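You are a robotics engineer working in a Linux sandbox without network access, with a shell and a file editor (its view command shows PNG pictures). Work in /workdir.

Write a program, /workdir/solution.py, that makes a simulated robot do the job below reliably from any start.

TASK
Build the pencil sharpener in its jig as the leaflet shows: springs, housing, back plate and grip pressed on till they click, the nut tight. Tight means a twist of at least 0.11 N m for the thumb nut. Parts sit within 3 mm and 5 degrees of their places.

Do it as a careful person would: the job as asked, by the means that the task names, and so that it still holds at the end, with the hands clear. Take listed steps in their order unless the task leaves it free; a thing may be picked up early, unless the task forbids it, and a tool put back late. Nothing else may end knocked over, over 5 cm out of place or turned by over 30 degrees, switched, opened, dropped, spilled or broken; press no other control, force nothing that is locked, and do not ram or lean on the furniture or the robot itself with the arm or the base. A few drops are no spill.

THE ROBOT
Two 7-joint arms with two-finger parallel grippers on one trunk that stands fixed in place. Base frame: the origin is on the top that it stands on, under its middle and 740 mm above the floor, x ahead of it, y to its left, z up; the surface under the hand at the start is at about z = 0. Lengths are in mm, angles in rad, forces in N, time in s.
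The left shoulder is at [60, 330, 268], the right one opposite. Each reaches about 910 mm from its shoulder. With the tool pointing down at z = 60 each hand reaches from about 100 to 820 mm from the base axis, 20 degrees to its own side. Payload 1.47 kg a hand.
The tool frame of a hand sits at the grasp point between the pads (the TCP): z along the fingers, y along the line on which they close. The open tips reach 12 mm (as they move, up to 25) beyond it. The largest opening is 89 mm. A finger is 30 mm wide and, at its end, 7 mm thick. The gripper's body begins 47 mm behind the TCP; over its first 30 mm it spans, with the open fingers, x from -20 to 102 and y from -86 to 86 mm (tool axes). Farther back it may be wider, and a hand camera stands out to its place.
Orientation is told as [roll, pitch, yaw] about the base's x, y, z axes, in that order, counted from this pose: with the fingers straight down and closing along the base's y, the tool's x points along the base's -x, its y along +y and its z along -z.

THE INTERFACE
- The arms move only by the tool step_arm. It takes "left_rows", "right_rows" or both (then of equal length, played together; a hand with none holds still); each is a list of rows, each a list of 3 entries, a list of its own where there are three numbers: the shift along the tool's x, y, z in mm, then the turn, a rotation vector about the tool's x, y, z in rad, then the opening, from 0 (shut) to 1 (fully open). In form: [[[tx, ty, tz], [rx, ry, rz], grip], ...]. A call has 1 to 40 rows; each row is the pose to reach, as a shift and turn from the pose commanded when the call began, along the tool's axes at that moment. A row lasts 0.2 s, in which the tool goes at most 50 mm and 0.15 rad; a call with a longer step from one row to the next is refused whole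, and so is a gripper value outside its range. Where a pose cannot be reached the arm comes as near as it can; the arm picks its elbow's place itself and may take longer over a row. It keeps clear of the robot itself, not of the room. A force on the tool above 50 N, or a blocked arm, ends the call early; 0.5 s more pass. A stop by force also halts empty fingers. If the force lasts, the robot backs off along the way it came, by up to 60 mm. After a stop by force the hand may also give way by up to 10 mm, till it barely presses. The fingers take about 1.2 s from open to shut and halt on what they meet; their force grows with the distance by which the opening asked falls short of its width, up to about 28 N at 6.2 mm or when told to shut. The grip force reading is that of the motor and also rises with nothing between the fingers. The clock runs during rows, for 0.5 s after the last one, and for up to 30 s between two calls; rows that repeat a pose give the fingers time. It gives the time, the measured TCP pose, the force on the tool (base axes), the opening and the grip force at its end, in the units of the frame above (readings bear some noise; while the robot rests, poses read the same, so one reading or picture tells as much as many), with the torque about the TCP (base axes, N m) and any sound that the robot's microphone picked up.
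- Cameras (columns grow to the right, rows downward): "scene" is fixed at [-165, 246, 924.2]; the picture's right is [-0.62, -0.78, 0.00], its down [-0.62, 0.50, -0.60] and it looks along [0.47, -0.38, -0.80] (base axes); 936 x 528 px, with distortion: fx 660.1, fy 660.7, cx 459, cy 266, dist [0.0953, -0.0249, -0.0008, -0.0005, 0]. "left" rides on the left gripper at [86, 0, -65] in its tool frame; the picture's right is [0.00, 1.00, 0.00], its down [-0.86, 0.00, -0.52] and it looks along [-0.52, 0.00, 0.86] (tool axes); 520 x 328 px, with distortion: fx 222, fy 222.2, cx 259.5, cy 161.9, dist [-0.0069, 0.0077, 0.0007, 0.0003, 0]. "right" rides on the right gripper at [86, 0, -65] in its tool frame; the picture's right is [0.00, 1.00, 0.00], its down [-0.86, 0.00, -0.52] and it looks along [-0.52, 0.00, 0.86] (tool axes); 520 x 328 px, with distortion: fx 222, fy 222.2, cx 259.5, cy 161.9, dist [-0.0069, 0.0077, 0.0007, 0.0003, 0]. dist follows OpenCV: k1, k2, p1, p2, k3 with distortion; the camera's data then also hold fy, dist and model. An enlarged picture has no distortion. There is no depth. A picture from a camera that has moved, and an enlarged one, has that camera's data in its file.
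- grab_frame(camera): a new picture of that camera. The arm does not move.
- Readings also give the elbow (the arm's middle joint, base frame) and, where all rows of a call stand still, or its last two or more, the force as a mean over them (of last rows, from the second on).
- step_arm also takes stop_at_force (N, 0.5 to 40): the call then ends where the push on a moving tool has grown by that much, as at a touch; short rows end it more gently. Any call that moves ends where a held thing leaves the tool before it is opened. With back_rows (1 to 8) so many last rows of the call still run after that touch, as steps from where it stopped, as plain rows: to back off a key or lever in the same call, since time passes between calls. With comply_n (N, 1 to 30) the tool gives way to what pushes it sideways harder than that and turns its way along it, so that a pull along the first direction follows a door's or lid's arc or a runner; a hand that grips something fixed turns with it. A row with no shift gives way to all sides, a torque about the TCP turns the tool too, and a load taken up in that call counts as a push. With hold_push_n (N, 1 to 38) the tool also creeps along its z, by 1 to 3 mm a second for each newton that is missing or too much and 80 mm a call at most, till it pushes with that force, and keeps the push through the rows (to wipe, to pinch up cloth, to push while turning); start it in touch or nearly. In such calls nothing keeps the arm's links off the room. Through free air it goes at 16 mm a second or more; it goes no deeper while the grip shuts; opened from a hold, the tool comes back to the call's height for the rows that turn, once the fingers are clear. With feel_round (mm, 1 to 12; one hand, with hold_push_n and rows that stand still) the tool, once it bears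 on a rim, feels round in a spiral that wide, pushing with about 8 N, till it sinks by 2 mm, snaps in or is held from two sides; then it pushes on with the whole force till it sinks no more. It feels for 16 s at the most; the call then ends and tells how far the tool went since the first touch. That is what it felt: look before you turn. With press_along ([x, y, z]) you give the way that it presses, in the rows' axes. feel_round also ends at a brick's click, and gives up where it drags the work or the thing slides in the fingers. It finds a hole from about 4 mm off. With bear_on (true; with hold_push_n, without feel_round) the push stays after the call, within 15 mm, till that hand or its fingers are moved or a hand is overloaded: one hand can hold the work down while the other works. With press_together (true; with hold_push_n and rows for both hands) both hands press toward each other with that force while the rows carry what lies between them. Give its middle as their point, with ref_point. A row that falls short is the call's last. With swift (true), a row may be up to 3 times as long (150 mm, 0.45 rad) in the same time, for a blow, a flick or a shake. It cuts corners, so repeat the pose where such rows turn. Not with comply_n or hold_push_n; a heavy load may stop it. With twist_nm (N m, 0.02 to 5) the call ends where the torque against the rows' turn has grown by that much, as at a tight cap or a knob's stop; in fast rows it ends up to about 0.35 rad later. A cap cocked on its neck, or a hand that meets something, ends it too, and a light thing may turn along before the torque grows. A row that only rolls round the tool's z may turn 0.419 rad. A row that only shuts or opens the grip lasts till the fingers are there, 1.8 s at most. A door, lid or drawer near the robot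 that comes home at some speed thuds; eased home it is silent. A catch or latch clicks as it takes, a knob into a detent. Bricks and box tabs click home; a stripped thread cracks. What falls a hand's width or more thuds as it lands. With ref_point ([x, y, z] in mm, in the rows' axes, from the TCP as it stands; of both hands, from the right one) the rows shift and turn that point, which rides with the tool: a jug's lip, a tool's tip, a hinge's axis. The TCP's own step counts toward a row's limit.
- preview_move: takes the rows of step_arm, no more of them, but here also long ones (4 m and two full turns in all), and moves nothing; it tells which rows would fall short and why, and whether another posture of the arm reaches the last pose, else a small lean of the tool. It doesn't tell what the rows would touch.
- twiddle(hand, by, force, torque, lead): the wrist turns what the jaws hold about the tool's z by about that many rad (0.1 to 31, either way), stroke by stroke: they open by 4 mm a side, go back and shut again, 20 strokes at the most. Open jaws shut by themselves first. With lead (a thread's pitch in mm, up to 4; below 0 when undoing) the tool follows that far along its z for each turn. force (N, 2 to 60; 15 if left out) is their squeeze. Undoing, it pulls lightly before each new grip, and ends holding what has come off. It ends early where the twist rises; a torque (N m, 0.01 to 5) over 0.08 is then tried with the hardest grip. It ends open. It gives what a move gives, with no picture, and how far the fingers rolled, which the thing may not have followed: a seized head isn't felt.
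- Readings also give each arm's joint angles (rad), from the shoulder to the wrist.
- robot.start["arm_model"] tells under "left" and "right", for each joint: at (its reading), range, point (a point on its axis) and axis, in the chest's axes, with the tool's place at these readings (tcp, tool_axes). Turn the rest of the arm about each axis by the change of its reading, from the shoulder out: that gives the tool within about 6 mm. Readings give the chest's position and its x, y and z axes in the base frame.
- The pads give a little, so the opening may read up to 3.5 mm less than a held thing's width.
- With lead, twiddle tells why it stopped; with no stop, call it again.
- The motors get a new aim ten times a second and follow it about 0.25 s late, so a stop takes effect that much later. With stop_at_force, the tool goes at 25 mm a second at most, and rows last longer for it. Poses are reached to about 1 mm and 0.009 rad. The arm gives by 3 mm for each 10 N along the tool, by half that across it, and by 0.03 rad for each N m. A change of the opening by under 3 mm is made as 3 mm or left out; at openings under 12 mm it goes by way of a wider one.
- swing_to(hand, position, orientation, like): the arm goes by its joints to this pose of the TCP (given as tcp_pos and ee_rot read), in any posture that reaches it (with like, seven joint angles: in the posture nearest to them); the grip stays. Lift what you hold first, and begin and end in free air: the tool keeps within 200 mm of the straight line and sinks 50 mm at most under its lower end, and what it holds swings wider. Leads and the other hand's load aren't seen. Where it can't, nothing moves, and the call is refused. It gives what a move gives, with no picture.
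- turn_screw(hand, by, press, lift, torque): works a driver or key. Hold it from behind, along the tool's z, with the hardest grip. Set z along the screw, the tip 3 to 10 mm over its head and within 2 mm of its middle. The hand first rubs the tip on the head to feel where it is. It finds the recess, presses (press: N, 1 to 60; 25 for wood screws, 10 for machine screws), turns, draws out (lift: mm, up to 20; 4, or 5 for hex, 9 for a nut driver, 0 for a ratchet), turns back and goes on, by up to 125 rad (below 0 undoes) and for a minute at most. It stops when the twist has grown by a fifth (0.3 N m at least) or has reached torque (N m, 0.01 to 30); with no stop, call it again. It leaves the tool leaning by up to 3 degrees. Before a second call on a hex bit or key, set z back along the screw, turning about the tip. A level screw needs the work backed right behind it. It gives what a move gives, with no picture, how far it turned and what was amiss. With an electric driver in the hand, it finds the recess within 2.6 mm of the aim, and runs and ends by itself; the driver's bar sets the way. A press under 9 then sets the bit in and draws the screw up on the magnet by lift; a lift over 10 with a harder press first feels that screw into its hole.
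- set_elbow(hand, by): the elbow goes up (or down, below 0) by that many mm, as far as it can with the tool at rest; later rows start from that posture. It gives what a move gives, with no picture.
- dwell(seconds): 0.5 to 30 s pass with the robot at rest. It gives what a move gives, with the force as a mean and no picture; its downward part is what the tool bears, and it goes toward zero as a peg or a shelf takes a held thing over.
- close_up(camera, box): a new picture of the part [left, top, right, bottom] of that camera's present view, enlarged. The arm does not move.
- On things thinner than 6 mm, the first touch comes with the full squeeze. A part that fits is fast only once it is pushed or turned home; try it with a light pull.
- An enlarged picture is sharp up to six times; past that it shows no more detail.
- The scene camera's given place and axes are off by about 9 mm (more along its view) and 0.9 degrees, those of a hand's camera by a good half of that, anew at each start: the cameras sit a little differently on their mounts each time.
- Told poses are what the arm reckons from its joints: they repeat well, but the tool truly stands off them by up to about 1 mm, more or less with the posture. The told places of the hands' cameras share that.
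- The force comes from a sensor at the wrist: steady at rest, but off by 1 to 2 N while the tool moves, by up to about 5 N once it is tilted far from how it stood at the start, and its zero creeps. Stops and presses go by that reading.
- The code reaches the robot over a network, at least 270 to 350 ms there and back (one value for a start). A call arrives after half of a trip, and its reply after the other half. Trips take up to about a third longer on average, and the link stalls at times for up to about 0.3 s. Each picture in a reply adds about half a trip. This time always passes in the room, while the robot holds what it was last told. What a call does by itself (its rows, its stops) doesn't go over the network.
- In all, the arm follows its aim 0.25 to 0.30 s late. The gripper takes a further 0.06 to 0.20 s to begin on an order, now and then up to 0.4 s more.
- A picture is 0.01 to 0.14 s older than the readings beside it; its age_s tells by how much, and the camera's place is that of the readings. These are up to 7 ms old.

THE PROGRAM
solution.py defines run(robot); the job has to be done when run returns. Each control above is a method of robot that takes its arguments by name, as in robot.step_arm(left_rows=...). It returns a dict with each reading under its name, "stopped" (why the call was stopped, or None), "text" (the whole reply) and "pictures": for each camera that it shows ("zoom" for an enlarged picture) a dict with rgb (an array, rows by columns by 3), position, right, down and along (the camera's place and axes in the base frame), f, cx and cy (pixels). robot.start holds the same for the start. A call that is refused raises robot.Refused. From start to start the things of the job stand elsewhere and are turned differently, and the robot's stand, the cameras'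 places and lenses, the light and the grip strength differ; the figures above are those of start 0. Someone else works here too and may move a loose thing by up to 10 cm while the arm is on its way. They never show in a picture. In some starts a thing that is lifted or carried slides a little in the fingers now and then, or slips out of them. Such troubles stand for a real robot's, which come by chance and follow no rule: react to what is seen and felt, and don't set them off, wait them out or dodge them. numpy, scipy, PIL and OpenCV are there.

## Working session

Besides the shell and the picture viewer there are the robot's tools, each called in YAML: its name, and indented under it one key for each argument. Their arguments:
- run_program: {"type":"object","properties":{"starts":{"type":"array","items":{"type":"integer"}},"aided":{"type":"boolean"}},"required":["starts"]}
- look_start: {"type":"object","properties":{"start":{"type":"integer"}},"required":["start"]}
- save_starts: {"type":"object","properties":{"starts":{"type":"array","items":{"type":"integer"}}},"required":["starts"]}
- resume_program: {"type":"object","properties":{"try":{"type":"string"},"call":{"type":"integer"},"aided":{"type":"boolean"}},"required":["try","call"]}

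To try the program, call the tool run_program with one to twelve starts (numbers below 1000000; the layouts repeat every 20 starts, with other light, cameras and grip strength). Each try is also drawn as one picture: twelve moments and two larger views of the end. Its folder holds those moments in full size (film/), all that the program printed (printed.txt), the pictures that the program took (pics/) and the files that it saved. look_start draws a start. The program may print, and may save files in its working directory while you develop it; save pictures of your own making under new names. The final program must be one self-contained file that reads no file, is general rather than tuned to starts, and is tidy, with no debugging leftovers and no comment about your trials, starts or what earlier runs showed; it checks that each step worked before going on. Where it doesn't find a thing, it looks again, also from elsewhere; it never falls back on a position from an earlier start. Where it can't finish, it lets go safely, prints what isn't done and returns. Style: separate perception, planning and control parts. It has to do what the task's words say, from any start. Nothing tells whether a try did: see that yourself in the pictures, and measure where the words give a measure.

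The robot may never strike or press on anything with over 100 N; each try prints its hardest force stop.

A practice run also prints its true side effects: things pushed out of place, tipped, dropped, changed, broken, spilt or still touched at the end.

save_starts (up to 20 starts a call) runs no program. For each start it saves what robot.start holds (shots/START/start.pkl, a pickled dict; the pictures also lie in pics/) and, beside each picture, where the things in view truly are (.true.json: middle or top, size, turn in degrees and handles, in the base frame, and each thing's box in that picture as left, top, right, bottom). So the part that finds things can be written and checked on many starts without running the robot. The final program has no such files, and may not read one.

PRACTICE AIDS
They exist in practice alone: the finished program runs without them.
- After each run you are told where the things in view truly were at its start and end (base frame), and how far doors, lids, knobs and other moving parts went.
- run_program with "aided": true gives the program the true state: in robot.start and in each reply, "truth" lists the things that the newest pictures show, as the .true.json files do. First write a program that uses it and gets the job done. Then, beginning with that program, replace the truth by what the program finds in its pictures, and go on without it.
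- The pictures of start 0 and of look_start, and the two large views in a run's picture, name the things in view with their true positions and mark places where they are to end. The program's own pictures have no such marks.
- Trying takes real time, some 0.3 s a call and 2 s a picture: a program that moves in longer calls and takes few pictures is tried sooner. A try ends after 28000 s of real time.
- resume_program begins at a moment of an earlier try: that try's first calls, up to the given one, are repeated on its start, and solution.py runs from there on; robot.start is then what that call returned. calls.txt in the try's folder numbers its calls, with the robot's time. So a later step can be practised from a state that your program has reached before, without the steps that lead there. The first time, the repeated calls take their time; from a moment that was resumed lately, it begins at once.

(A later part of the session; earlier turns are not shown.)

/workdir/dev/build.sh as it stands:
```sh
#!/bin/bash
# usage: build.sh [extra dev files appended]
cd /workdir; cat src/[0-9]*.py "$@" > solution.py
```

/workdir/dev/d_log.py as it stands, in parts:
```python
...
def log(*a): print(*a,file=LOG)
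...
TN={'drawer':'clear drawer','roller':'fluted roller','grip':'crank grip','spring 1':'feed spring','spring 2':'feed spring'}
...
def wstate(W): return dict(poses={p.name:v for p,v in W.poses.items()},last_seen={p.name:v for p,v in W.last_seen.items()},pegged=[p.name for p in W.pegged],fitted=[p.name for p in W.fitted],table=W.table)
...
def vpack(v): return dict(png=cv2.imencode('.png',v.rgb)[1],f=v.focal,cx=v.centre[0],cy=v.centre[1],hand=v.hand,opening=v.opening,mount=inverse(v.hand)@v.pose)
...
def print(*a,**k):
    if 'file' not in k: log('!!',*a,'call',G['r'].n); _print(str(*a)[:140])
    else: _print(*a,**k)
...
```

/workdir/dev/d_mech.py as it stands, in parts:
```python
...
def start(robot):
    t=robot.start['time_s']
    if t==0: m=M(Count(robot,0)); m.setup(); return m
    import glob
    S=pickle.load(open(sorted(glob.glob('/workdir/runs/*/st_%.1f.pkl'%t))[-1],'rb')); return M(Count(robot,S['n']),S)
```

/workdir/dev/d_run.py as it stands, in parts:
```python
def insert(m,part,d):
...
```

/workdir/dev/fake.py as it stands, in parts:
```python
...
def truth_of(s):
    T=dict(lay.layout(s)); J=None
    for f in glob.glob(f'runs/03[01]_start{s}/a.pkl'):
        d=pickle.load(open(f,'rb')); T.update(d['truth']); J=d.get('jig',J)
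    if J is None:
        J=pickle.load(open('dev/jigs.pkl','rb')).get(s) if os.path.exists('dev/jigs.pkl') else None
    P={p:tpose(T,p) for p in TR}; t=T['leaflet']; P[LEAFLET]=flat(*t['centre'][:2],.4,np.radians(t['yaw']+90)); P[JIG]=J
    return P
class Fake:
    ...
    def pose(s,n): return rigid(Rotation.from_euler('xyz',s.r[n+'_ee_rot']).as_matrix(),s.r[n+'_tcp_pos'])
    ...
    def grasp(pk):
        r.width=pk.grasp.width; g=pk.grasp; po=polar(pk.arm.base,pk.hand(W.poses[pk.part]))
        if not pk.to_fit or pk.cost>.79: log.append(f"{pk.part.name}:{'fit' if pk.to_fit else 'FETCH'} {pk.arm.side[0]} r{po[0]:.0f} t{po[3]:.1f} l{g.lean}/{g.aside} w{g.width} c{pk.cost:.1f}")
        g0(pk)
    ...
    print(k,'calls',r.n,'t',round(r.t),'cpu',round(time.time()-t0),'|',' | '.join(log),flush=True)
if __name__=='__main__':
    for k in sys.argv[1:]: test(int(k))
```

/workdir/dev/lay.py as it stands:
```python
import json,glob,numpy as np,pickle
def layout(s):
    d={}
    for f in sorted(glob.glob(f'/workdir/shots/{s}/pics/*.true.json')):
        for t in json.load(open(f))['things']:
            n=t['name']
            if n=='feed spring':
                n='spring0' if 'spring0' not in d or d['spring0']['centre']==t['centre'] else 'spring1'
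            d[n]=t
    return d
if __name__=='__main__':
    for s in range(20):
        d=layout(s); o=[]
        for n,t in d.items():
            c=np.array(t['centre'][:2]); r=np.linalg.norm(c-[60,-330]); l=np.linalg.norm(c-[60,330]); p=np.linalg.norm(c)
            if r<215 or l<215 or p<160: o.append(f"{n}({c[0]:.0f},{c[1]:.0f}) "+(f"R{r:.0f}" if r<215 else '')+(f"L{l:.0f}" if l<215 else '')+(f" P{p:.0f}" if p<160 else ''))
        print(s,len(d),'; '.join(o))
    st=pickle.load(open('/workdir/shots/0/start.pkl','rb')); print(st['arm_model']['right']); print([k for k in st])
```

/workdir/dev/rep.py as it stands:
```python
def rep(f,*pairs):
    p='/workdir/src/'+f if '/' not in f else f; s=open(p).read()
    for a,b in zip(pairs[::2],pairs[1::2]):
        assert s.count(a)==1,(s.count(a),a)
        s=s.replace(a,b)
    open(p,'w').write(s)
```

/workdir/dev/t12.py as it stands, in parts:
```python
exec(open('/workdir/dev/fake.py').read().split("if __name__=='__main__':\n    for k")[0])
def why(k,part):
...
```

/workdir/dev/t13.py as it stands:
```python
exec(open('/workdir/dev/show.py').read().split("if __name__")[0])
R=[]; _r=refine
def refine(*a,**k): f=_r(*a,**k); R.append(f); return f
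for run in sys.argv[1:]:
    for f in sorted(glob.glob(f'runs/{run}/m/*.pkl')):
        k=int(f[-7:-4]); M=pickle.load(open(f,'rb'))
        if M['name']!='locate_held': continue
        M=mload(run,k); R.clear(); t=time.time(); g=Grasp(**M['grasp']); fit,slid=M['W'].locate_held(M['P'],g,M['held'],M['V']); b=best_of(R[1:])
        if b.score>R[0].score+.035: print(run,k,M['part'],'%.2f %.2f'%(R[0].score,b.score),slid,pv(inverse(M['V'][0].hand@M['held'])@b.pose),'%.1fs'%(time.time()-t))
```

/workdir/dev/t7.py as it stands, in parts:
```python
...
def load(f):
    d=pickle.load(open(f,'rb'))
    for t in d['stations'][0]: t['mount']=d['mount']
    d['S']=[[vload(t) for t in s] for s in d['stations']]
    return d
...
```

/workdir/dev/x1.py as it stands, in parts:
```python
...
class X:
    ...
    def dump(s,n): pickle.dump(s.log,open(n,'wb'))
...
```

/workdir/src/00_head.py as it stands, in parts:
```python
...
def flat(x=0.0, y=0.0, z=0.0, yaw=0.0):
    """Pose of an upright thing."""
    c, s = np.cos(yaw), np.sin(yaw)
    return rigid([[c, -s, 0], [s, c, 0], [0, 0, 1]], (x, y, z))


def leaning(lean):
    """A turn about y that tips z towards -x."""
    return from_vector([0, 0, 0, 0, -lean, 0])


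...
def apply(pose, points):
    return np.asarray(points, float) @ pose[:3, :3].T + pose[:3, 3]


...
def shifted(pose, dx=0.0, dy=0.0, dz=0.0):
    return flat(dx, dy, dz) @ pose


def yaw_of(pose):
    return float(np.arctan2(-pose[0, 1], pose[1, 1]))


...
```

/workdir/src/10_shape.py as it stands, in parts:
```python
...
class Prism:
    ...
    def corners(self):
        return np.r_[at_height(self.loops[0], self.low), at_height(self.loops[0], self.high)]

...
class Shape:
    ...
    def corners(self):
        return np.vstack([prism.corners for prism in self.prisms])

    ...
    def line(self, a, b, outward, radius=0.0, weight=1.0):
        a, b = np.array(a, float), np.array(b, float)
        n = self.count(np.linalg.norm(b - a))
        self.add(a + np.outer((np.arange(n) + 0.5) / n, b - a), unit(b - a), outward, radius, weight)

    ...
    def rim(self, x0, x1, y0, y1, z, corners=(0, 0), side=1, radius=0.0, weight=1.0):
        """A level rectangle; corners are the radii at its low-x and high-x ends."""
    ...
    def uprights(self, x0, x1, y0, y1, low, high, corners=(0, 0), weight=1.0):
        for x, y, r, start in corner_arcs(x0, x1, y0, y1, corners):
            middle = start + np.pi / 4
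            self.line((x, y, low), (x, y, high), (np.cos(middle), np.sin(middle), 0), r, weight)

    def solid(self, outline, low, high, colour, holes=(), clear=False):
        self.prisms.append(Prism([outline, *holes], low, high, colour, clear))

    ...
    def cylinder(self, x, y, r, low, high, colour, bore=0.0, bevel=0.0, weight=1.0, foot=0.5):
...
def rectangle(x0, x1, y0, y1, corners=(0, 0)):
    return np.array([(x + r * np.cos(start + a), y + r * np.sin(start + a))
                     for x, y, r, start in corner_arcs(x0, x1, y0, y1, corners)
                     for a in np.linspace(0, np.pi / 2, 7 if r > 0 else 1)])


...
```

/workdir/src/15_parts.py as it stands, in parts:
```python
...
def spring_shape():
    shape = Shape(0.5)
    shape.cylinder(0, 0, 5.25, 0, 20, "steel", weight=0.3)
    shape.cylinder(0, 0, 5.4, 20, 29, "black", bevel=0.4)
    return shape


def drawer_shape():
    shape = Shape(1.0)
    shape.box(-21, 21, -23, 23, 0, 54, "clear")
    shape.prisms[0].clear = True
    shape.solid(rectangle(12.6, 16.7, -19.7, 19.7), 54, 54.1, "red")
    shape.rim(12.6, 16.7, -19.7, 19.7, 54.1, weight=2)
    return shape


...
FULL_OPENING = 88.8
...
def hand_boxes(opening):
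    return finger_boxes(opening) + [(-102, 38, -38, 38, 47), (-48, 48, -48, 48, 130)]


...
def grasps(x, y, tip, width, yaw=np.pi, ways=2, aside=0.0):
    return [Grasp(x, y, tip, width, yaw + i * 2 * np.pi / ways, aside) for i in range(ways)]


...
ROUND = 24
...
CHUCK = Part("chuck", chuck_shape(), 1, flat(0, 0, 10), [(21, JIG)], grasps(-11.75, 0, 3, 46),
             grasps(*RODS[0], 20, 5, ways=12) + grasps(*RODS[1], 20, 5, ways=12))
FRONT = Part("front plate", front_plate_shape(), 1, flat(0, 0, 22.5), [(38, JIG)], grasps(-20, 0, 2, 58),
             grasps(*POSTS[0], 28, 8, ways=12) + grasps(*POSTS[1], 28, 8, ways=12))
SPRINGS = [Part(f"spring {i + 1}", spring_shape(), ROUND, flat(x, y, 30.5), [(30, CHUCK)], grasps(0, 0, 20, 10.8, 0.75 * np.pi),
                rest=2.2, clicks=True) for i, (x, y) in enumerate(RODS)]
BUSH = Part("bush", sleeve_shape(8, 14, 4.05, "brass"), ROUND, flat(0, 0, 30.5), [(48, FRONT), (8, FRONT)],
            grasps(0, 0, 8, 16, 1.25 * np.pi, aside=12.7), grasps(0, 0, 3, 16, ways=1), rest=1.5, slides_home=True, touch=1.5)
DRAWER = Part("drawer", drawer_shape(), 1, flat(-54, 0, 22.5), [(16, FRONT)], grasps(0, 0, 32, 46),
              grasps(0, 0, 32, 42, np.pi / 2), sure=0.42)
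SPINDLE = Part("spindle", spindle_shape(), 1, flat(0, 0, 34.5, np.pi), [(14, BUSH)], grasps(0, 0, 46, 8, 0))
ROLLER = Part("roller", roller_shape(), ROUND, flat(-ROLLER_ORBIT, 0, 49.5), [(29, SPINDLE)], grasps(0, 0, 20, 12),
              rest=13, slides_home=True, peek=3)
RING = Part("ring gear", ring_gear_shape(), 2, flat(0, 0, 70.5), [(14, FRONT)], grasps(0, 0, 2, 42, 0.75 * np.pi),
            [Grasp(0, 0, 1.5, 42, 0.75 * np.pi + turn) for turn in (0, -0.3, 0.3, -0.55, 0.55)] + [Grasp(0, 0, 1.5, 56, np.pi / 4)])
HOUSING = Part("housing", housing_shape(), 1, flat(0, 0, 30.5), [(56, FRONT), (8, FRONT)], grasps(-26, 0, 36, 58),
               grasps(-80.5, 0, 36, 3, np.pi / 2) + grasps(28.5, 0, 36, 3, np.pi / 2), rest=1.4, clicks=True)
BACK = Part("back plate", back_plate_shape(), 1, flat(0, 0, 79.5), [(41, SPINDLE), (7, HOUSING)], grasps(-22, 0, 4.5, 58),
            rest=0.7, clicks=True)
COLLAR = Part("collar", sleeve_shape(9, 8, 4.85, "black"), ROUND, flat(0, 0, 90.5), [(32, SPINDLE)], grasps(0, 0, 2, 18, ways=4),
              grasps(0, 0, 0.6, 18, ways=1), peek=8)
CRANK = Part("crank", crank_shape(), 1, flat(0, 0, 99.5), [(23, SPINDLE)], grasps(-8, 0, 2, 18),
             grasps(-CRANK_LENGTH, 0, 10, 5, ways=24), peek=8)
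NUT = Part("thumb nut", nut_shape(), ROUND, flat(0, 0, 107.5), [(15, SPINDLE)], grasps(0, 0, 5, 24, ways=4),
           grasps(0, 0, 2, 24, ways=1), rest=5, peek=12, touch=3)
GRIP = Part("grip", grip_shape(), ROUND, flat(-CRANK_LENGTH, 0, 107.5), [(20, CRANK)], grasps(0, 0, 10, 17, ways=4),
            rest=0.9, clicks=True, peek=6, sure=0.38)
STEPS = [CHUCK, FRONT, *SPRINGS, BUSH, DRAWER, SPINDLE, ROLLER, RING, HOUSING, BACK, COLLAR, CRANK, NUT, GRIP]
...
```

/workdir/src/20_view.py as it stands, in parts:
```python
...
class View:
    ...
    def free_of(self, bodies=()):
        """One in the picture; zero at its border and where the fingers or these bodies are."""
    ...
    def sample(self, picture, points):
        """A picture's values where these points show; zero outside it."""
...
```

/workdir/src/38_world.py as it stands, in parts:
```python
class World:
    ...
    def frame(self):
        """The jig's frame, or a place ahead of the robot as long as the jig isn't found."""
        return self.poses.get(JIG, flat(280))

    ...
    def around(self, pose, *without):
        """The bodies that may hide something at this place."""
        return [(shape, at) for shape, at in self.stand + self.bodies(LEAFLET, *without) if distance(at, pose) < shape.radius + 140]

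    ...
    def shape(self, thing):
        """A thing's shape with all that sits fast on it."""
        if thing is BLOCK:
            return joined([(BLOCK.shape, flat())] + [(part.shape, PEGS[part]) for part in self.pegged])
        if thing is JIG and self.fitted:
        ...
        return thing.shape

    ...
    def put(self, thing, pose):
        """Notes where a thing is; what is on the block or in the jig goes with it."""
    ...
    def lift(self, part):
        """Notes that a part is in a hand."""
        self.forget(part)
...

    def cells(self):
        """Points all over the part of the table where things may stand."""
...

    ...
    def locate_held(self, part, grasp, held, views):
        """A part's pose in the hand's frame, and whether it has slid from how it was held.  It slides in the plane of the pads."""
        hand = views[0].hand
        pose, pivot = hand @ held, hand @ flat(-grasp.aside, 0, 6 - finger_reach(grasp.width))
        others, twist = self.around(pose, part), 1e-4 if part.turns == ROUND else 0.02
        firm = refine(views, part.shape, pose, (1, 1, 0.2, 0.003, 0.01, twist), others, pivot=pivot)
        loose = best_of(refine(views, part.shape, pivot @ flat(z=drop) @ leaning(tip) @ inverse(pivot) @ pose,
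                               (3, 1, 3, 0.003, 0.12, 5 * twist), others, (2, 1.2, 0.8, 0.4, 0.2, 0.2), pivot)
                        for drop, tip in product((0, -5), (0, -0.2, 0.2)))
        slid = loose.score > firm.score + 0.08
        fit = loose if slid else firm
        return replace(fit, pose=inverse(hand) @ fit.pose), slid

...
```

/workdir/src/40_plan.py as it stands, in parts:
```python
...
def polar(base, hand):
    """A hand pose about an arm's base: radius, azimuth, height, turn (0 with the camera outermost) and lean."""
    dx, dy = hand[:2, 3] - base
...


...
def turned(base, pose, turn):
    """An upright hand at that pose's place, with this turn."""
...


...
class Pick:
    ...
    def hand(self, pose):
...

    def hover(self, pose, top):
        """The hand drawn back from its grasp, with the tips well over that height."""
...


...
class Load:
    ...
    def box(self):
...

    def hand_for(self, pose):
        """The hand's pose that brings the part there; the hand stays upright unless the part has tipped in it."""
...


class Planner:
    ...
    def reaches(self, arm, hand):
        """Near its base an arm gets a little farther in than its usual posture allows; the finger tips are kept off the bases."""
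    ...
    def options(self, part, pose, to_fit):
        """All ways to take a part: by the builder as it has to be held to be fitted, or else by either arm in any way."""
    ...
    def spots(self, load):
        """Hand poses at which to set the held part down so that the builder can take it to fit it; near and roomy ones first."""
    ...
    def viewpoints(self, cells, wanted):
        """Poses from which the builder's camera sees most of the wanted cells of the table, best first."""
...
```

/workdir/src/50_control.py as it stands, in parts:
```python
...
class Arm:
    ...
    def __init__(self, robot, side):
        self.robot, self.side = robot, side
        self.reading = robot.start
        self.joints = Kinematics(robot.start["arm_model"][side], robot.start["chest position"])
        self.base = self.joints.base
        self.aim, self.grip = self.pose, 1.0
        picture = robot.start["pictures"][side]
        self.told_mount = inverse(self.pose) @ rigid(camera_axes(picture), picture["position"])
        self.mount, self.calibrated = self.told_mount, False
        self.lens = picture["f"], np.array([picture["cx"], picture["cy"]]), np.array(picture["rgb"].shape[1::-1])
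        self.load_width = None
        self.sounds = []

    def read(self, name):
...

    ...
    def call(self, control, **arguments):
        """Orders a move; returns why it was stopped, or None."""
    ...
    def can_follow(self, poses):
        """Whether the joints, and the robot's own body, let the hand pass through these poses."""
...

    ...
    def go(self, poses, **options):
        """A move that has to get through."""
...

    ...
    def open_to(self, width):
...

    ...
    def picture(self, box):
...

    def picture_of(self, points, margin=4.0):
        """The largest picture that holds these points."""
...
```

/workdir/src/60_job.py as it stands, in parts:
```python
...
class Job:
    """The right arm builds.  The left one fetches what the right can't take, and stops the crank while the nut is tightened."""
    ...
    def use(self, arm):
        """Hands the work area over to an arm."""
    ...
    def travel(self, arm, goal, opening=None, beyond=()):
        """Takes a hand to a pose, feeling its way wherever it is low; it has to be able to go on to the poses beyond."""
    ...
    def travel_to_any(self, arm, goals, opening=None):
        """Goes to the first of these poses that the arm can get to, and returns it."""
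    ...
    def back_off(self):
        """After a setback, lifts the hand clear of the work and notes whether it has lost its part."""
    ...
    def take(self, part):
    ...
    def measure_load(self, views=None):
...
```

```bash
cd /workdir && python - <<'E'
import sys; sys.path.insert(0,'dev')
from rep import rep
rep('15_parts.py','''    shape.cylinder(0, 0, 5.25, 0, 20, "steel", weight=0.3)
    shape.cylinder(0, 0, 5.4, 20, 29, "black", bevel=0.4)
''','''    shape.cylinder(0, 0, 5, 0.6, 20, "steel", weight=0.4, foot=1)
    shape.cylinder(0, 0, 5, 20, 29, "black")
''','''    shape.box(-21, 21, -23, 23, 0, 54, "clear")
    shape.prisms[0].clear = True
    shape.solid(rectangle(12.6, 16.7, -19.7, 19.7), 54, 54.1, "red")
    shape.rim(12.6, 16.7, -19.7, 19.7, 54.1, weight=2)
''','''    shape.solid(rectangle(-21, 21, -23, 23), 0, 54, "clear", clear=True)
    for z, inset, weight in ((2, 0, 1.0), (52, 0, 0.7), (54, 1, 0.7)):
        shape.rim(inset - 21, 21 - inset, inset - 23, 23 - inset, z, weight=weight)
    shape.uprights(-21, 21, -23, 23, 2, 52, weight=0.6)
    for side in (1, -1):
        shape.line((21, side * 20, 3), (21, side * 20, 51), (1, 0, 0))
        shape.line((side * 20, -22, 0), (side * 20, 22, 0), (side, 0, 0))
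    shape.solid(rectangle(12.1, 16.3, -19.8, 19.8), 54, 54.1, "red")
    shape.rim(12.1, 16.3, -19.8, 19.8, 54.1, weight=2)
''','grasps(0, 0, 20, 10.8, 0.75 * np.pi)','grasps(0, 0, 20, 10, 0.75 * np.pi)')
E
cat dev/rep.py; sed -i 's/if b.score>R\[0\].score+.035: print/if b.score>R[0].score+.03 or M["part"][:3] in ("spr","dra") and "-v" in os.environ.get("V",""): print/' dev/t13.py; V=-v python dev/t13.py 032_start1 032_start12 032_start6
```

```text
def rep(f,*pairs):
    p='/workdir/src/'+f if '/' not in f else f; s=open(p).read()
    for a,b in zip(pairs[::2],pairs[1::2]):
        assert s.count(a)==1,(s.count(a),a)
        s=s.replace(a,b)
    open(p,'w').write(s)
032_start1 44 spring 1 0.70 0.74 False [-2.84 1.88 4.10 | 0.198 0.195 0.001] 0.2s
032_start1 45 spring 1 0.74 0.75 False [-2.08 2.27 4.29 | 0.200 0.198 0.001] 0.2s
032_start1 46 spring 1 0.70 0.70 False [0.01 0.42 -0.31 | -0.006 -0.009 -0.000] 0.6s
032_start1 54 spring 2 0.73 0.73 False [-2.93 1.86 4.07 | 0.195 0.193 0.000] 0.3s
032_start1 55 spring 2 0.71 0.72 False [-0.37 0.20 -0.55 | -0.007 -0.011 -0.000] 0.2s
032_start1 56 spring 2 0.64 0.64 False [-0.34 0.06 -0.39 | -0.005 -0.007 -0.000] 0.5s
032_start1 75 drawer 0.63 0.63 False [0.12 1.24 0.34 | 0.002 0.009 -0.009] 0.5s
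032_start12 38 spring 1 0.72 0.72 False [-2.43 1.87 4.26 | 0.183 0.184 0.000] 0.3s
032_start12 39 spring 1 0.74 0.74 False [0.10 -0.18 -0.40 | -0.020 -0.022 -0.000] 0.2s
032_start12 40 spring 1 0.68 0.70 False [-0.34 0.26 -0.73 | -0.013 -0.015 0.000] 0.5s
032_start12 48 spring 2 0.77 0.71 False [-2.86 2.86 4.06 | 0.202 0.203 -0.000] 0.2s
032_start12 49 spring 2 0.76 0.77 False [-0.22 0.19 -0.43 | -0.012 -0.011 0.000] 0.2s
032_start12 50 spring 2 0.69 0.69 False [-0.36 0.47 -0.83 | -0.012 -0.014 0.000] 0.5s
032_start12 57 bush 0.85 0.88 False [-0.24 -0.22 -0.16 | 0.000 -0.030 -0.000] 0.2s
032_start12 62 bush 0.78 0.83 False [-0.42 -0.41 -1.09 | 0.030 -0.029 -0.000] 0.2s
032_start12 69 bush 0.39 0.85 True [-2.67 -2.71 -0.42 | -0.149 0.148 0.001] 0.2s
032_start12 70 bush 0.46 0.83 True [-2.28 -2.15 -0.70 | -0.138 0.138 0.001] 0.5s
032_start12 73 bush 0.55 0.88 True [-1.87 -1.89 0.80 | -0.156 0.156 0.001] 0.6s
032_start12 80 drawer 0.65 0.65 False [0.03 -0.30 0.30 | -0.001 0.011 0.004] 0.5s
032_start12 81 drawer 0.66 0.67 False [0.49 -0.68 0.89 | -0.002 0.014 0.008] 0.5s
032_start12 82 drawer 0.66 0.67 False [0.98 -0.69 1.71 | -0.002 0.019 0.006] 0.9s
032_start12 90 spindle 0.69 0.72 False [0.65 -0.43 -0.89 | 0.006 0.010 -0.027] 0.4s
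032_start12 91 spindle 0.55 0.62 False [0.27 -0.13 -0.71 | -0.003 0.010 0.162] 0.5s
032_start12 92 spindle 0.64 0.70 False [-0.00 -0.16 -0.50 | -0.007 0.009 0.145] 1.0s
032_start6 42 spring 1 0.69 0.70 False [0.66 -2.07 6.38 | 0.143 0.143 -0.001] 0.2s
032_start6 43 spring 1 0.69 0.69 False [0.32 0.16 -0.10 | -0.009 -0.011 0.000] 0.2s
032_start6 44 spring 1 0.64 0.65 False [0.23 0.53 -0.52 | -0.002 -0.007 -0.000] 0.4s
032_start6 52 spring 2 0.66 0.67 False [-1.75 0.45 4.77 | 0.183 0.182 -0.001] 0.2s
032_start6 53 spring 2 0.65 0.65 False [0.39 -0.12 0.11 | -0.007 -0.009 0.000] 0.2s
032_start6 54 spring 2 0.62 0.62 False [0.37 0.07 0.11 | 0.006 0.002 -0.000] 0.4s
032_start6 65 bush 0.75 0.79 False [-0.40 -0.68 -0.76 | 0.021 -0.020 0.000] 0.2s
032_start6 77 drawer 0.50 0.50 False [-0.36 -0.24 0.47 | 0.004 0.019 0.003] 0.4s
032_start6 78 drawer 0.49 0.49 False [-0.66 -0.02 0.33 | 0.001 0.023 0.006] 0.4s
032_start6 81 drawer 0.61 0.61 False [-0.04 -0.40 0.46 | 0.001 0.011 0.006] 0.4s
032_start6 82 drawer 0.61 0.62 False [-0.21 -0.70 1.14 | -0.004 0.029 0.009] 0.4s
032_start6 83 drawer 0.63 0.63 False [-0.09 -0.45 0.30 | -0.006 0.014 0.014] 0.8s
032_start6 157 collar 0.57 0.60 False [-1.32 0.13 -1.21 | 0.001 0.058 -0.000] 0.4s
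```

```bash
cd /workdir && python - <<'E'
import sys; sys.path.insert(0,'dev')
from rep import rep
rep('38_world.py','''        others, twist = self.around(pose, part), 1e-4 if part.turns == ROUND else 0.02
        firm = refine(views, part.shape, pose, (1, 1, 0.2, 0.003, 0.01, twist), others, pivot=pivot)
''','''        others, twist = self.around(pose, part), 1e-4 if part.turns == ROUND else 0.1
        firm = refine(views, part.shape, pose, (1, 1, 0.2, 0.003, 0.01, twist if part is SPINDLE else twist / 5), others, pivot=pivot)
''','(3, 1, 3, 0.003, 0.12, 5 * twist)','(3, 1, 3, 0.003, 0.12, twist)')
E
python dev/t13.py 032_start12 | grep -v bush; cat > dev/t15.py <<'E'
exec(open('/workdir/dev/fake.py').read().split("if __name__")[0])
k=int(sys.argv[1]); P=truth_of(k); r=Fake(k); j=Job(r); W=j.world
for t,p in P.items():
    if p is not None: W.put(t,p)
for t,p in P.items(): print(t.name,p[:2,3].round(),np.linalg.norm(p[:2,3]-j.builder.base).round())
for p in STEPS[:STEPS.index(NUT)]: W.lift(p); W.fitted.append(p); W.put(p,W.frame@p.seat)
pl=j.planner; part=NUT; pose=W.poses[part]
obstacles = {arm: pl.obstacles(arm, without=[part]) for arm in (j.builder, j.helper)}
rows=[]
for pick in pl.options(part,pose,False):
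    boxes, hands = hand_boxes(pick.grasp.opening), [pick.hand(pose), pick.hover(pose, pose[2, 3] + part.shape.height)]
    room=[obstacles[pick.arm].room(boxes,[h]) for h in hands]
    rows.append((min(room),pick.arm.side,pick.grasp.lean,pick.grasp.aside,polar(pick.arm.base,hands[0]).round(2),np.round(room,1),pl.reaches(pick.arm,hands[0])))
for r_ in sorted(rows,key=lambda r:-r[0])[:25]: print(*r_[1:])
print([r_[1:] for r_ in sorted(rows,key=lambda r:-r[0]) if r_[-1]][:5])
E
python dev/t15.py 7
```

```text
032_start12 90 spindle 0.69 0.72 False [0.65 -0.43 -0.89 | 0.006 0.010 -0.027] 0.4s
chuck [129.  13.] 350.0
front plate [160. 220.] 560.0
bush [ 284. -141.] 293.0
drawer [ 67. 123.] 453.0
ring gear [  71. -223.] 108.0
housing [356. 307.] 703.0
back plate [293. 157.] 540.0
collar [ 222. -189.] 215.0
crank [ 260. -234.] 222.0
grip [ 139. -388.] 98.0
thumb nut [  74. -403.] 74.0
pegged block [ 377. -273.] 322.0
leaflet [558.  30.] 614.0
jig [246. -70.] 320.0
right 0.4 1 [84.16 -1.38 31.54  0.    0.4 ] [ 5. 10.] False
left 0.4 1 [742.84  -1.55  31.54   0.17   0.4 ] [ 5. 10.] False
right 0.6 14 [77.05 -1.38 31.96  0.    0.6 ] [ 3.5 10. ] False
left 0.6 14 [735.83  -1.55  31.96   0.17   0.6 ] [ 3.5 10. ] False
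right 0.4 1 [83.86 -1.35 31.54  0.23  0.4 ] [ 3. 10.] False
left 0.4 1 [742.08  -1.55  31.54   0.43   0.4 ] [ 3. 10.] False
right 0.4 1 [83.86 -1.41 31.54 -0.23  0.4 ] [ 3. 10.] False
left 0.4 1 [742.94  -1.55  31.54  -0.09   0.4 ] [ 3. 10.] False
right 0.36 4 [80.   -1.38 31.32  0.    0.36] [ 2.8 10. ] False
left 0.36 4 [738.74  -1.55  31.32   0.17   0.36] [ 2.8 10. ] False
right 0.45 13 [73.63 -1.38 31.76  0.    0.45] [ 1.3 10. ] False
left 0.45 13 [732.45  -1.55  31.76   0.17   0.45] [ 1.3 10. ] False
right 0.36 4 [79.82 -1.36 31.32  0.24  0.36] [ 1. 10.] False
left 0.36 4 [738.29  -1.55  31.32   0.43   0.36] [ 1. 10.] False
right 0.36 4 [79.82 -1.4  31.32 -0.24  0.36] [ 1. 10.] False
left 0.36 4 [738.8   -1.55  31.32  -0.09   0.36] [ 1. 10.] False
right 0.4 1 [82.98 -1.44 31.54 -0.46  0.4 ] [ 0.8 10. ] False
left 0.4 1 [742.37  -1.56  31.54  -0.35   0.4 ] [ 0.8 10. ] False
right 0.4 1 [82.98 -1.32 31.54  0.46  0.4 ] [ 0.7 10. ] False
left 0.4 1 [740.71  -1.54  31.54   0.68   0.4 ] [ 0.7 10. ] False
right 0.6 14 [76.96 -1.37 31.96  0.25  0.6 ] [ 0.6 10. ] False
left 0.6 14 [735.61  -1.55  31.96   0.43   0.6 ] [ 0.6 10. ] False
right 0.6 14 [76.96 -1.39 31.96 -0.25  0.6 ] [ 0.6 10. ] False
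left 0.6 14 [735.86  -1.55  31.96  -0.09   0.6 ] [ 0.6 10. ] False
right 0.3 7 [75.28 -1.38 30.89  0.    0.3 ] [ 0.3 10. ] False
[]
```

```bash
cd /workdir && cat dev/lay.py; python - <<'E'
import sys,pickle,glob,numpy as np
sys.path.insert(0,'dev'); import lay
for s in range(20):
    T=dict(lay.layout(s)); n0=len(T)
    for f in glob.glob(f'runs/03[01]_start{s}/a.pkl'):
        d=pickle.load(open(f,'rb')); T.update(d['truth'])
    out=[]
    for n,t in T.items():
        c=np.array(t['centre'][:2]); r=np.linalg.norm(c-(60,-330)); l=np.linalg.norm(c-(60,330)); m=np.linalg.norm(c)
        if r<135: out.append(f'{n} R{r:.0f}')
        if l<135: out.append(f'{n} L{l:.0f}')
        if m<110: out.append(f'{n} M{m:.0f}')
    miss=[n for n in ['chuck','front plate','bush','clear drawer','ring gear','housing','back plate','collar','crank','crank grip','thumb nut','pegged block'] if not any(k.startswith(n) for k in T)]
    print(s,out,'missing',miss)
E
```

```text
import json,glob,numpy as np,pickle
def layout(s):
    d={}
    for f in sorted(glob.glob(f'/workdir/shots/{s}/pics/*.true.json')):
        for t in json.load(open(f))['things']:
            n=t['name']
            if n=='feed spring':
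                n='spring0' if 'spring0' not in d or d['spring0']['centre']==t['centre'] else 'spring1'
            d[n]=t
    return d
if __name__=='__main__':
    for s in range(20):
        d=layout(s); o=[]
        for n,t in d.items():
            c=np.array(t['centre'][:2]); r=np.linalg.norm(c-[60,-330]); l=np.linalg.norm(c-[60,330]); p=np.linalg.norm(c)
            if r<215 or l<215 or p<160: o.append(f"{n}({c[0]:.0f},{c[1]:.0f}) "+(f"R{r:.0f}" if r<215 else '')+(f"L{l:.0f}" if l<215 else '')+(f" P{p:.0f}" if p<160 else ''))
        print(s,len(d),'; '.join(o))
    st=pickle.load(open('/workdir/shots/0/start.pkl','rb')); print(st['arm_model']['right']); print([k for k in st])
0 [] missing []
1 ['ring gear R128'] missing []
2 ['bush R131', 'crank R122'] missing []
3 ['bush L108', 'crank M97'] missing []
4 ['collar R127', 'crank R117'] missing ['bush']
5 ['ring gear R125', 'thumb nut R93'] missing []
6 ['bush R113', 'crank R97'] missing []
7 ['ring gear R108', 'crank grip R98', 'thumb nut R74'] missing []
8 ['ring gear R116'] missing ['thumb nut']
9 ['bush R87', 'ring gear R134'] missing []
10 ['ring gear R113'] missing ['pegged block']
11 ['collar R120'] missing ['thumb nut']
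12 ['ring gear R114', 'collar R87', 'thumb nut R103'] missing []
13 ['crank R132'] missing []
14 [] missing []
15 ['bush R132', 'collar R123'] missing []
16 ['bush R86'] missing ['pegged block']
17 ['crank R98'] missing []
18 ['bush R110', 'ring gear R121', 'collar R91'] missing []
19 ['collar R120', 'crank R99', 'thumb nut R113'] missing []
```

```bash
cd /workdir && head -c 1500 runs/032_start1/calls.txt; echo; grep -n "swing" -B1 runs/032_start1/calls.txt | sed -n 1,12p | cut -c1-300; tail -25 runs/032_start1/log.txt | cut -c1-220; ls runs/032_start1 | head -30; ls runs/032_start1/film
```

```text
1 1.6 s step_arm
2 5.2 s swing_to
3 7.8 s step_arm
4 9.4 s step_arm
5 12.7 s swing_to
6 15.0 s step_arm
7 15.4 s close_up
8 15.9 s close_up
9 16.5 s close_up
10 17.0 s close_up
11 17.6 s close_up
12 18.1 s close_up
13 21.9 s step_arm
14 26.9 s swing_to
15 27.3 s close_up
16 31.8 s step_arm
17 36.6 s swing_to
18 38.9 s step_arm
19 39.3 s close_up
20 40.8 s step_arm
21 42.7 s swing_to
22 43.1 s preview_move
23 44.5 s step_arm
24 44.8 s close_up
25 46.3 s step_arm
26 49.5 s swing_to
27 49.9 s close_up
28 51.4 s step_arm
29 54.2 s swing_to
30 54.6 s close_up
31 56.1 s step_arm
32 59.0 s swing_to
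33 59.3 s close_up
34 60.8 s step_arm
35 63.6 s swing_to
36 64.0 s close_up
37 70.8 s dwell
38 72.5 s step_arm
39 76.2 s swing_to
40 78.5 s step_arm
41 78.9 s close_up
42 79.4 s close_up
43 80.0 s close_up
44 80.7 s close_up
45 81.2 s close_up
46 81.7 s close_up
47 96.0 s step_arm
48 98.4 s swing_to
49 98.8 s close_up
50 99.3 s close_up
51 99.9 s close_up
52 100.5 s close_up
53 101.0 s close_up
54 101.6 s close_up
55 105.2 s dwell
56 106.7 s step_arm
57 109.2 s swing_to
58 110.8 s step_arm
59 111.1 s preview_move
60 112.2 s step_arm
61 114.3 s step_arm
62 114.6 s close_up
63 118.0 s step_arm
64 118.4 s close_up
65 120.3 s step_arm
66 120.7 s close_up
67 122.5 s step_arm
68 122.8 s close_up
69 124.5 s step_arm
70 125.8 s swing_to
71 126.2 s preview_move
72 127.3 s step_arm
73 131.4 s step_arm
74 133.6 s step_arm
75 134.8 s step_arm
76 136.4 s step_arm
77 137.9 s step_arm
78 141.5 s swing_t
1-1 1.6 s step_arm
2:2 5.2 s swing_to
--
4-4 9.4 s step_arm
5:5 12.7 s swing_to
--
13-13 21.9 s step_arm
14:14 26.9 s swing_to
--
16-16 31.8 s step_arm
17:17 36.6 s swing_to
--
  065 locate_held bush 0.70 [0.0 0.1 -0.0|0.001 -0.001 0.000] vs grasp [0.1 0.4 -0.2|-0.002 -0.012 0.003]  truth[-0.3  0.3  0.8] yaw -129.0 tilt 1
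  066 locate_jig jig 0.58 [-0.2 -0.5 -0.5|0.000 0.000 0.001]  
  067 locate_fitted front plate 0.74 [0.0 -0.1 0.0|0.000 -0.000 -0.002] seat [0.1 0.3 0.0|0.000 -0.000 0.000]  truth[-0.2  0.7  0.5] yaw -90.0 tilt 0
   line_up 48 [0.1 0.1 0.4|0.004 0.002 0.002]
   feel_down [0.1 -0.4 7.9|0.004 0.002 0.002] F[0.  0.3 0. ] w16.0
  068 locate_held bush 0.79 [-0.1 -0.1 -0.1|-0.003 0.002 -0.000] vs grasp [0.1 0.4 -0.3|-0.002 -0.015 0.003]  truth[0.1 0.5 0.6] yaw -129.0 tilt 1
  069 locate_jig jig 0.58 [-0.0 0.6 0.6|0.000 0.000 0.000]  
  070 locate_fitted front plate 0.72 [-0.0 -0.2 0.0|0.000 -0.000 -0.001] seat [0.0 0.1 0.0|0.000 -0.000 -0.001]  truth[-0.1  0.2 -0.1] yaw -90.0 tilt 0
   line_up 8 [0.1 0.2 -0.2|-0.002 -0.004 0.004]
   feel_down [0.1 -0.1 1.6|-0.002 -0.004 0.004] F[-0.1  0.3  0. ] w16.0
  071 locate_fitted bush 0.89 [0.3 0.0 0.0|-0.000 0.000 0.000] seat [0.0 0.1 0.0|-0.000 0.000 0.004]  truth[-0.1  0.3  0. ] yaw -126.0 tilt 0
  072 seated bush 0.89 [0.3 0.0 0.0|-0.000 0.000 0.000] seat [0.0 0.1 0.0|-0.000 0.000 0.004] True truth[-0.1  0.3  0. ] yaw -126.0 tilt 0
== saved after fit the bush call 243
== fit the drawer call 243 t 379.7 real 505 cpu 33 pics 72
   approach right fit [381.82   1.39 102.63  -1.62  -0.  ] w46 c0.4 J[ 1.26 -0.08  0.13  2.53  0.01  0.69  1.61] t389.2
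  073 locate drawer 0.46 [-1.0 -0.7 -0.1|0.000 0.000 0.005] True truth[ 0.1 -1.  -0.4] yaw -103.0 tilt 0
  074 locate drawer 0.38 [-0.2 -1.2 -0.1|-0.000 0.000 0.010] True truth[ 0.6  0.1 -0.3] yaw -103.0 tilt 0
  075 locate_held drawer 0.42 [1.8 0.7 -0.1|-0.006 -0.029 0.007] vs grasp [-0.1 0.3 -0.6|0.007 0.025 0.014]  truth[-0.5  0.5 -0.1] yaw -103.0 tilt 0
   grasp w 46.0 now 46.0 F[-0.1  0.2 -0.3]
   # 257 swing_to stopped (right hand): the held thing left the tool; the commanded pose is now the measured one 
!! Setback in 'fit the drawer': the part slipped out of the fingers. call 257
  085 spot crank 0.87 [269.6 -422.1 0.4|0.000 0.000 0.909]  
   survey missing ['drawer'] t494.6
!! Stopped: the drawer is nowhere to be seen call 342
== end call 342 t 508.9 real 659 cpu 51 pics 129
calls.txt
film
film.png
log.txt
m
pics
printed.txt
solution.py
st_105.2.pkl
st_179.5.pkl
st_251.2.pkl
st_294.5.pkl
st_335.6.pkl
st_379.7.pkl
st_70.8.pkl
00_0s.png
01_27s.png
02_55s.png
03_76s.png
04_109s.png
05_142s.png
06_180s.png
07_229s.png
08_283s.png
09_334s.png
10_414s.png
11_509s.png
```

```bash
cd /workdir
cat > dev/e3.py <<'E'

# experiment: let parts fall, and collect pictures of how they lie
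def which_start(r,among):
    return min(range(len(among)),key=lambda i:np.abs(pickle.load(open(f'/workdir/shots/{among[i]}/start.pkl','rb'))['pictures']['scene']['rgb'].astype(float)-r.start['pictures']['scene']['rgb']).mean())
EDGE=[(-60,52),(20,-52),(58,0),(-100,0),(-60,-52),(20,52)]
def drop(job,part,mode):
    W=job.world; r=G['r']; job.take(part); arm,load=job.arm,job.load; job.measure_load(); tall=part in(*SPRINGS,BUSH,DRAWER,SPINDLE,ROLLER,GRIP,COLLAR)
    if mode==2 and not tall:
        e=EDGE.pop(0); pose=flat(*apply(W.frame,(*e,60))[:2],60,yaw_of(load.pose)); job.travel(arm,load.hand_for(pose)); arm.open_to(arm.opening+12)
    else:
        job.travel_to_any(arm,(shifted(h,dz=(30,100,60)[mode]) for h in job.planner.spots(load)))
        if mode==2:
            g=arm.aim@leaning(-1.0); g=shifted(g,dz=20-min(apply(g@load.held,part.shape.corners)[:,2].min(),g[2,3]-25))
            if job.planner.obstacles(arm,5.).room(hand_boxes(arm.opening),[g])>0 and arm.can_follow([g]): arm.go([g])
            else: arm.go([arm.aim@leaning(-1.0)])
            arm.open_to(arm.opening+12)
        else:
            ob=job.planner.obstacles(arm); bx=hand_boxes(arm.opening+12)+[load.box]
            d=max((np.array([np.cos(a),np.sin(a)]) for a in np.arange(0,6.2,.785)),key=lambda d:ob.room(bx,[shifted(arm.aim,*(d*k)) for k in(-40,-20,20,40)],30))
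            arm.go([shifted(arm.aim,*(-40*d))]); path=[shifted(arm.aim,*(20*k*d)) for k in range(1,5)]
            rows=arm.rows(path); g=(arm.opening+12)/FULL_OPENING
            for q in rows[arm.side+'_rows'][1:]: q[2]=g
            arm.call('step_arm',**rows); arm.aim=arm.pose; arm.grip=g; arm.load_width=None
    near=load.pose; job.load=None; job.use(job.builder); arm=job.builder; V=[]; T=None
    for turn in(0,1.9,-1.9):
        try: job.travel_to_any(arm,[turned(arm.base,flat(*near[:2,3],170),turn)],0)
        except Unreachable: continue
        for b in([130,0,390,164],[130,76,390,240]):
            V.append(vpack(arm.picture(b)))
            c=[t for t in r.truth if t['name']==TN.get(part.name,part.name) and all(np.linalg.norm(t['centre']-apply(W.poses[o],(0,0,14)))>8 for o in SPRINGS if o is not part and o in W.poses and part in SPRINGS)]
            if c: T=min(c,key=lambda t:np.linalg.norm(t['centre'][:2]-near[:2,3]))
        if T: V.append(vpack(arm.picture_of(np.array(T['centre'])+max(T['size'])*.6*np.array(list(product((-1,1),(-1,1),(-.6,.6)))))))
    log('DROP',part.name,'mode',mode,'from',near[:3,3].round(),T)
    pickle.dump(dict(part=part.name,mode=mode,near=near,S=wstate(W),views=V,truth=T),open('drop_%s.pkl'%part.name.replace(' ',''),'wb'))
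    if T:
        p=flat(*T['centre'][:2],max(.4,T['foot_top_z'][1]-part.shape.height),yaw_of(near)); c=(part.shape.corners.min(0)+part.shape.corners.max(0))/2
        W.poses[part]=p@flat(-c[0],-c[1])
def hook(job):
    k=which_start(G['r'],[0,13,14]); del job.todo[2:]
    def all_drops():
        for i,part in enumerate([SPRINGS[1],ROLLER,SPINDLE,SPRINGS[0],DRAWER,GRIP,BUSH,NUT,COLLAR,CRANK,RING,CHUCK,FRONT,BACK,HOUSING]):
            try: drop(job,part,(i+k)%3)
            except (Setback,Stuck) as e:
                log('failed',part.name,e); job.back_off()
                if job.load: job.arm.open_to(88); job.load=None
        W=job.world; cells=W.cells(); wanted=np.exp(-np.linalg.norm(cells[:,:2]-W.frame[:2,3],axis=1)/400); V=[]; T={}
        for _ in range(3):
            job.travel_to_any(job.builder,job.planner.viewpoints(cells,wanted),0)
            for top in(0,114):
                for left in(0,160,320):
                    v=job.builder.picture([left,top,left+200,top+126]); V.append(vpack(v)); wanted[v.sample(v.free_of(W.stand),cells)>.5]*=.05
                    T.update({(t['name'],round(t['centre'][0]/20)):t for t in G['r'].truth})
        pickle.dump(dict(S=wstate(W),views=V,truth=list(T.values())),open('wide.pkl','wb'))
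    job.todo.append(('drops',all_drops))
E
dev/build.sh dev/d_log.py dev/e3.py; python -c "import solution"; rm -f log.txt; ls shots
```

```text
0
1
10
11
12
13
14
15
16
17
18
19
2
3
4
5
6
7
8
9
```

run_program:
  starts: [0,13,14]
  aided: true

```text
start 0: the program ran to its end; ended at 574 s after 382 calls; force stops 0; side effects: none; picture: runs/038_start0/film.png
truly, at the start (base frame, mm): chuck middle [200.0, -7.0, 23.0], turned -58.0 degrees; front plate middle [379.0, 164.0, 29.0], turned -106.0 degrees; bush middle [273.0, -282.0, 7.0], turned -95.0 degrees; spindle middle [336.0, -254.0, 44.0], turned -87.0 degrees; fluted roller middle [338.0, -306.0, 26.0], turned -87.0 degrees; ring gear middle [260.0, -343.0, 4.0], turned -83.0 degrees; clear drawer middle [203.0, 78.0, 27.0], turned -80.0 degrees; collar middle [144.0, -174.0, 4.0], turned -107.0 degrees; crank middle [219.0, -442.0, 12.0], turned -128.0 degrees; feed spring middle [341.0, -351.0, 27.0], turned -87.0 degrees; feed spring middle [343.0, -396.0, 27.0], turned -87.0 degrees; housing middle [225.0, 265.0, 26.0], turned -102.0 degrees; back plate middle [314.0, 9.0, 6.0], turned -16.0 degrees; crank grip middle [378.0, -509.0, 13.0], turned -99.0 degrees; leaflet middle [540.0, -252.0, 133.0], turned -76.0 degrees; pegged block middle [339.0, -321.0, 12.0], turned -87.0 degrees
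truly, at the end (base frame, mm): chuck middle [200.0, -7.0, 23.0], turned -58.0 degrees; front plate middle [379.0, 164.0, 29.0], turned -106.0 degrees; bush middle [284.0, -248.0, 7.0], turned -174.0 degrees; spindle middle [397.0, -199.0, 5.0], turned 175.0 degrees; fluted roller middle [402.0, -307.0, 14.0], turned -44.0 degrees; ring gear middle [260.0, -343.0, 4.0], turned -83.0 degrees; clear drawer middle [201.0, 93.0, 27.0], turned -80.0 degrees; collar middle [174.0, -143.0, 8.0], turned 34.0 degrees; crank middle [219.0, -442.0, 12.0], turned -128.0 degrees; feed spring middle [415.0, -373.0, 5.0], turned 27.0 degrees; housing middle [225.0, 265.0, 26.0], turned -102.0 degrees; back plate middle [314.0, 9.0, 6.0], turned -16.0 degrees; pegged block middle [339.0, -321.0, 12.0], turned -87.0 degrees; leaflet middle [540.0, -252.0, 133.0], turned -76.0 degrees
Setback in 'drops': the right arm can't get to any of the places.
Setback in 'drops': the right arm can't get to any of the places.
Setback in 'drops': the right arm can't get to any of the places.
Setback in 'drops': the right arm can't get to any of the places.
Setback in 'drops': the right arm can't get to any of the places.
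Setback in 'drops': the right arm can't get to any of the places.
Setback in 'drops': the right arm can't get to any of the places.
Stopped: can't drops

start 13: the program ran to its end; ended at 113 s after 81 calls; force stops 0; side effects: none; picture: runs/038_start13/film.png
truly, at the start (base frame, mm): front plate middle [363.0, 146.0, 29.0], turned -90.0 degrees; bush middle [344.0, -243.0, 7.0], turned -99.0 degrees; spindle middle [336.0, -340.0, 44.0], turned -59.0 degrees; fluted roller middle [362.0, -385.0, 26.0], turned -59.0 degrees; ring gear middle [230.0, -420.0, 4.0], turned -30.0 degrees; clear drawer middle [238.0, -42.0, 27.0], turned -96.0 degrees; collar middle [201.0, -338.0, 4.0], turned -74.0 degrees; crank middle [121.0, -447.0, 12.0], turned -124.0 degrees; feed spring middle [385.0, -423.0, 27.0], turned -59.0 degrees; feed spring middle [408.0, -462.0, 27.0], turned -59.0 degrees; housing middle [280.0, 249.0, 26.0], turned -110.0 degrees; back plate middle [374.0, 14.0, 6.0], turned -23.0 degrees; thumb nut middle [143.0, -521.0, 7.0], turned -71.0 degrees; crank grip middle [357.0, -573.0, 13.0], turned -91.0 degrees; leaflet middle [580.0, -42.0, 133.0], turned -80.0 degrees
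truly, at the end (base frame, mm): chuck middle [140.0, -126.0, 23.0], turned -68.0 degrees; front plate middle [363.0, 146.0, 29.0], turned -90.0 degrees; bush middle [344.0, -243.0, 7.0], turned -99.0 degrees; spindle middle [336.0, -340.0, 44.0], turned -59.0 degrees; fluted roller middle [362.0, -385.0, 26.0], turned -59.0 degrees; ring gear middle [230.0, -420.0, 4.0], turned -30.0 degrees; clear drawer middle [238.0, -42.0, 27.0], turned -96.0 degrees; collar middle [201.0, -338.0, 4.0], turned -74.0 degrees; crank middle [121.0, -447.0, 12.0], turned -124.0 degrees; feed spring middle [385.0, -423.0, 27.0], turned -59.0 degrees; feed spring middle [408.0, -462.0, 27.0], turned -59.0 degrees; housing middle [280.0, 249.0, 26.0], turned -110.0 degrees; back plate middle [374.0, 14.0, 6.0], turned -23.0 degrees; thumb nut middle [143.0, -521.0, 7.0], turned -71.0 degrees; crank grip middle [357.0, -573.0, 13.0], turned -91.0 degrees; leaflet middle [580.0, -42.0, 133.0], turned -80.0 degrees
Stopped: the jig is nowhere to be seen

start 14: the program ran to its end; ended at 126 s after 76 calls; force stops 0; side effects: none; picture: runs/038_start14/film.png
truly, at the start (base frame, mm): chuck middle [129.0, -24.0, 23.0], turned -82.0 degrees; front plate middle [129.0, 113.0, 29.0], turned -96.0 degrees; bush middle [154.0, -90.0, 7.0], turned -122.0 degrees; spindle middle [321.0, -275.0, 44.0], turned -76.0 degrees; fluted roller middle [333.0, -326.0, 26.0], turned -76.0 degrees; ring gear middle [118.0, -207.0, 4.0], turned -47.0 degrees; clear drawer middle [208.0, -4.0, 27.0], turned -102.0 degrees; collar middle [231.0, -319.0, 4.0], turned -68.0 degrees; feed spring middle [344.0, -369.0, 27.0], turned -76.0 degrees; feed spring middle [355.0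, -413.0, 27.0], turned -76.0 degrees; housing middle [268.0, 279.0, 26.0], turned -92.0 degrees; back plate middle [304.0, 63.0, 6.0], turned -12.0 degrees; thumb nut middle [243.0, -503.0, 7.0], turned -128.0 degrees; crank grip middle [426.0, -454.0, 13.0], turned -118.0 degrees; leaflet middle [528.0, -58.0, 133.0], turned -98.0 degrees; pegged block middle [337.0, -340.0, 12.0], turned -76.0 degrees
truly, at the end (base frame, mm): chuck middle [129.0, -24.0, 23.0], turned -82.0 degrees; front plate middle [129.0, 113.0, 29.0], turned -96.0 degrees; bush middle [154.0, -90.0, 7.0], turned -122.0 degrees; spindle middle [321.0, -275.0, 44.0], turned -76.0 degrees; fluted roller middle [333.0, -326.0, 26.0], turned -76.0 degrees; ring gear middle [118.0, -207.0, 4.0], turned -47.0 degrees; clear drawer middle [208.0, -4.0, 27.0], turned -102.0 degrees; collar middle [231.0, -319.0, 4.0], turned -68.0 degrees; crank middle [163.0, -340.0, 12.0], turned -80.0 degrees; feed spring middle [344.0, -369.0, 27.0], turned -76.0 degrees; feed spring middle [301.0, -443.0, 5.0], turned -140.0 degrees; housing middle [268.0, 279.0, 26.0], turned -92.0 degrees; back plate middle [304.0, 63.0, 6.0], turned -12.0 degrees; thumb nut middle [243.0, -503.0, 7.0], turned -128.0 degrees; crank grip middle [426.0, -454.0, 13.0], turned -118.0 degrees; pegged block middle [337.0, -340.0, 12.0], turned -76.0 degrees
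Setback in 'drops': the right arm can't get to any of the places.
Setback in 'drops': the right arm can't get to any of the places.
Setback in 'drops': the right arm can't get to any of the places.
Setback in 'drops': the right arm can't get to any of the places.
Setback in 'drops': the right arm can't get to any of the places.
Setback in 'drops': the right arm can't get to any of the places.
Setback in 'drops': the right arm can't get to any of the places.
Stopped: can't drops
```

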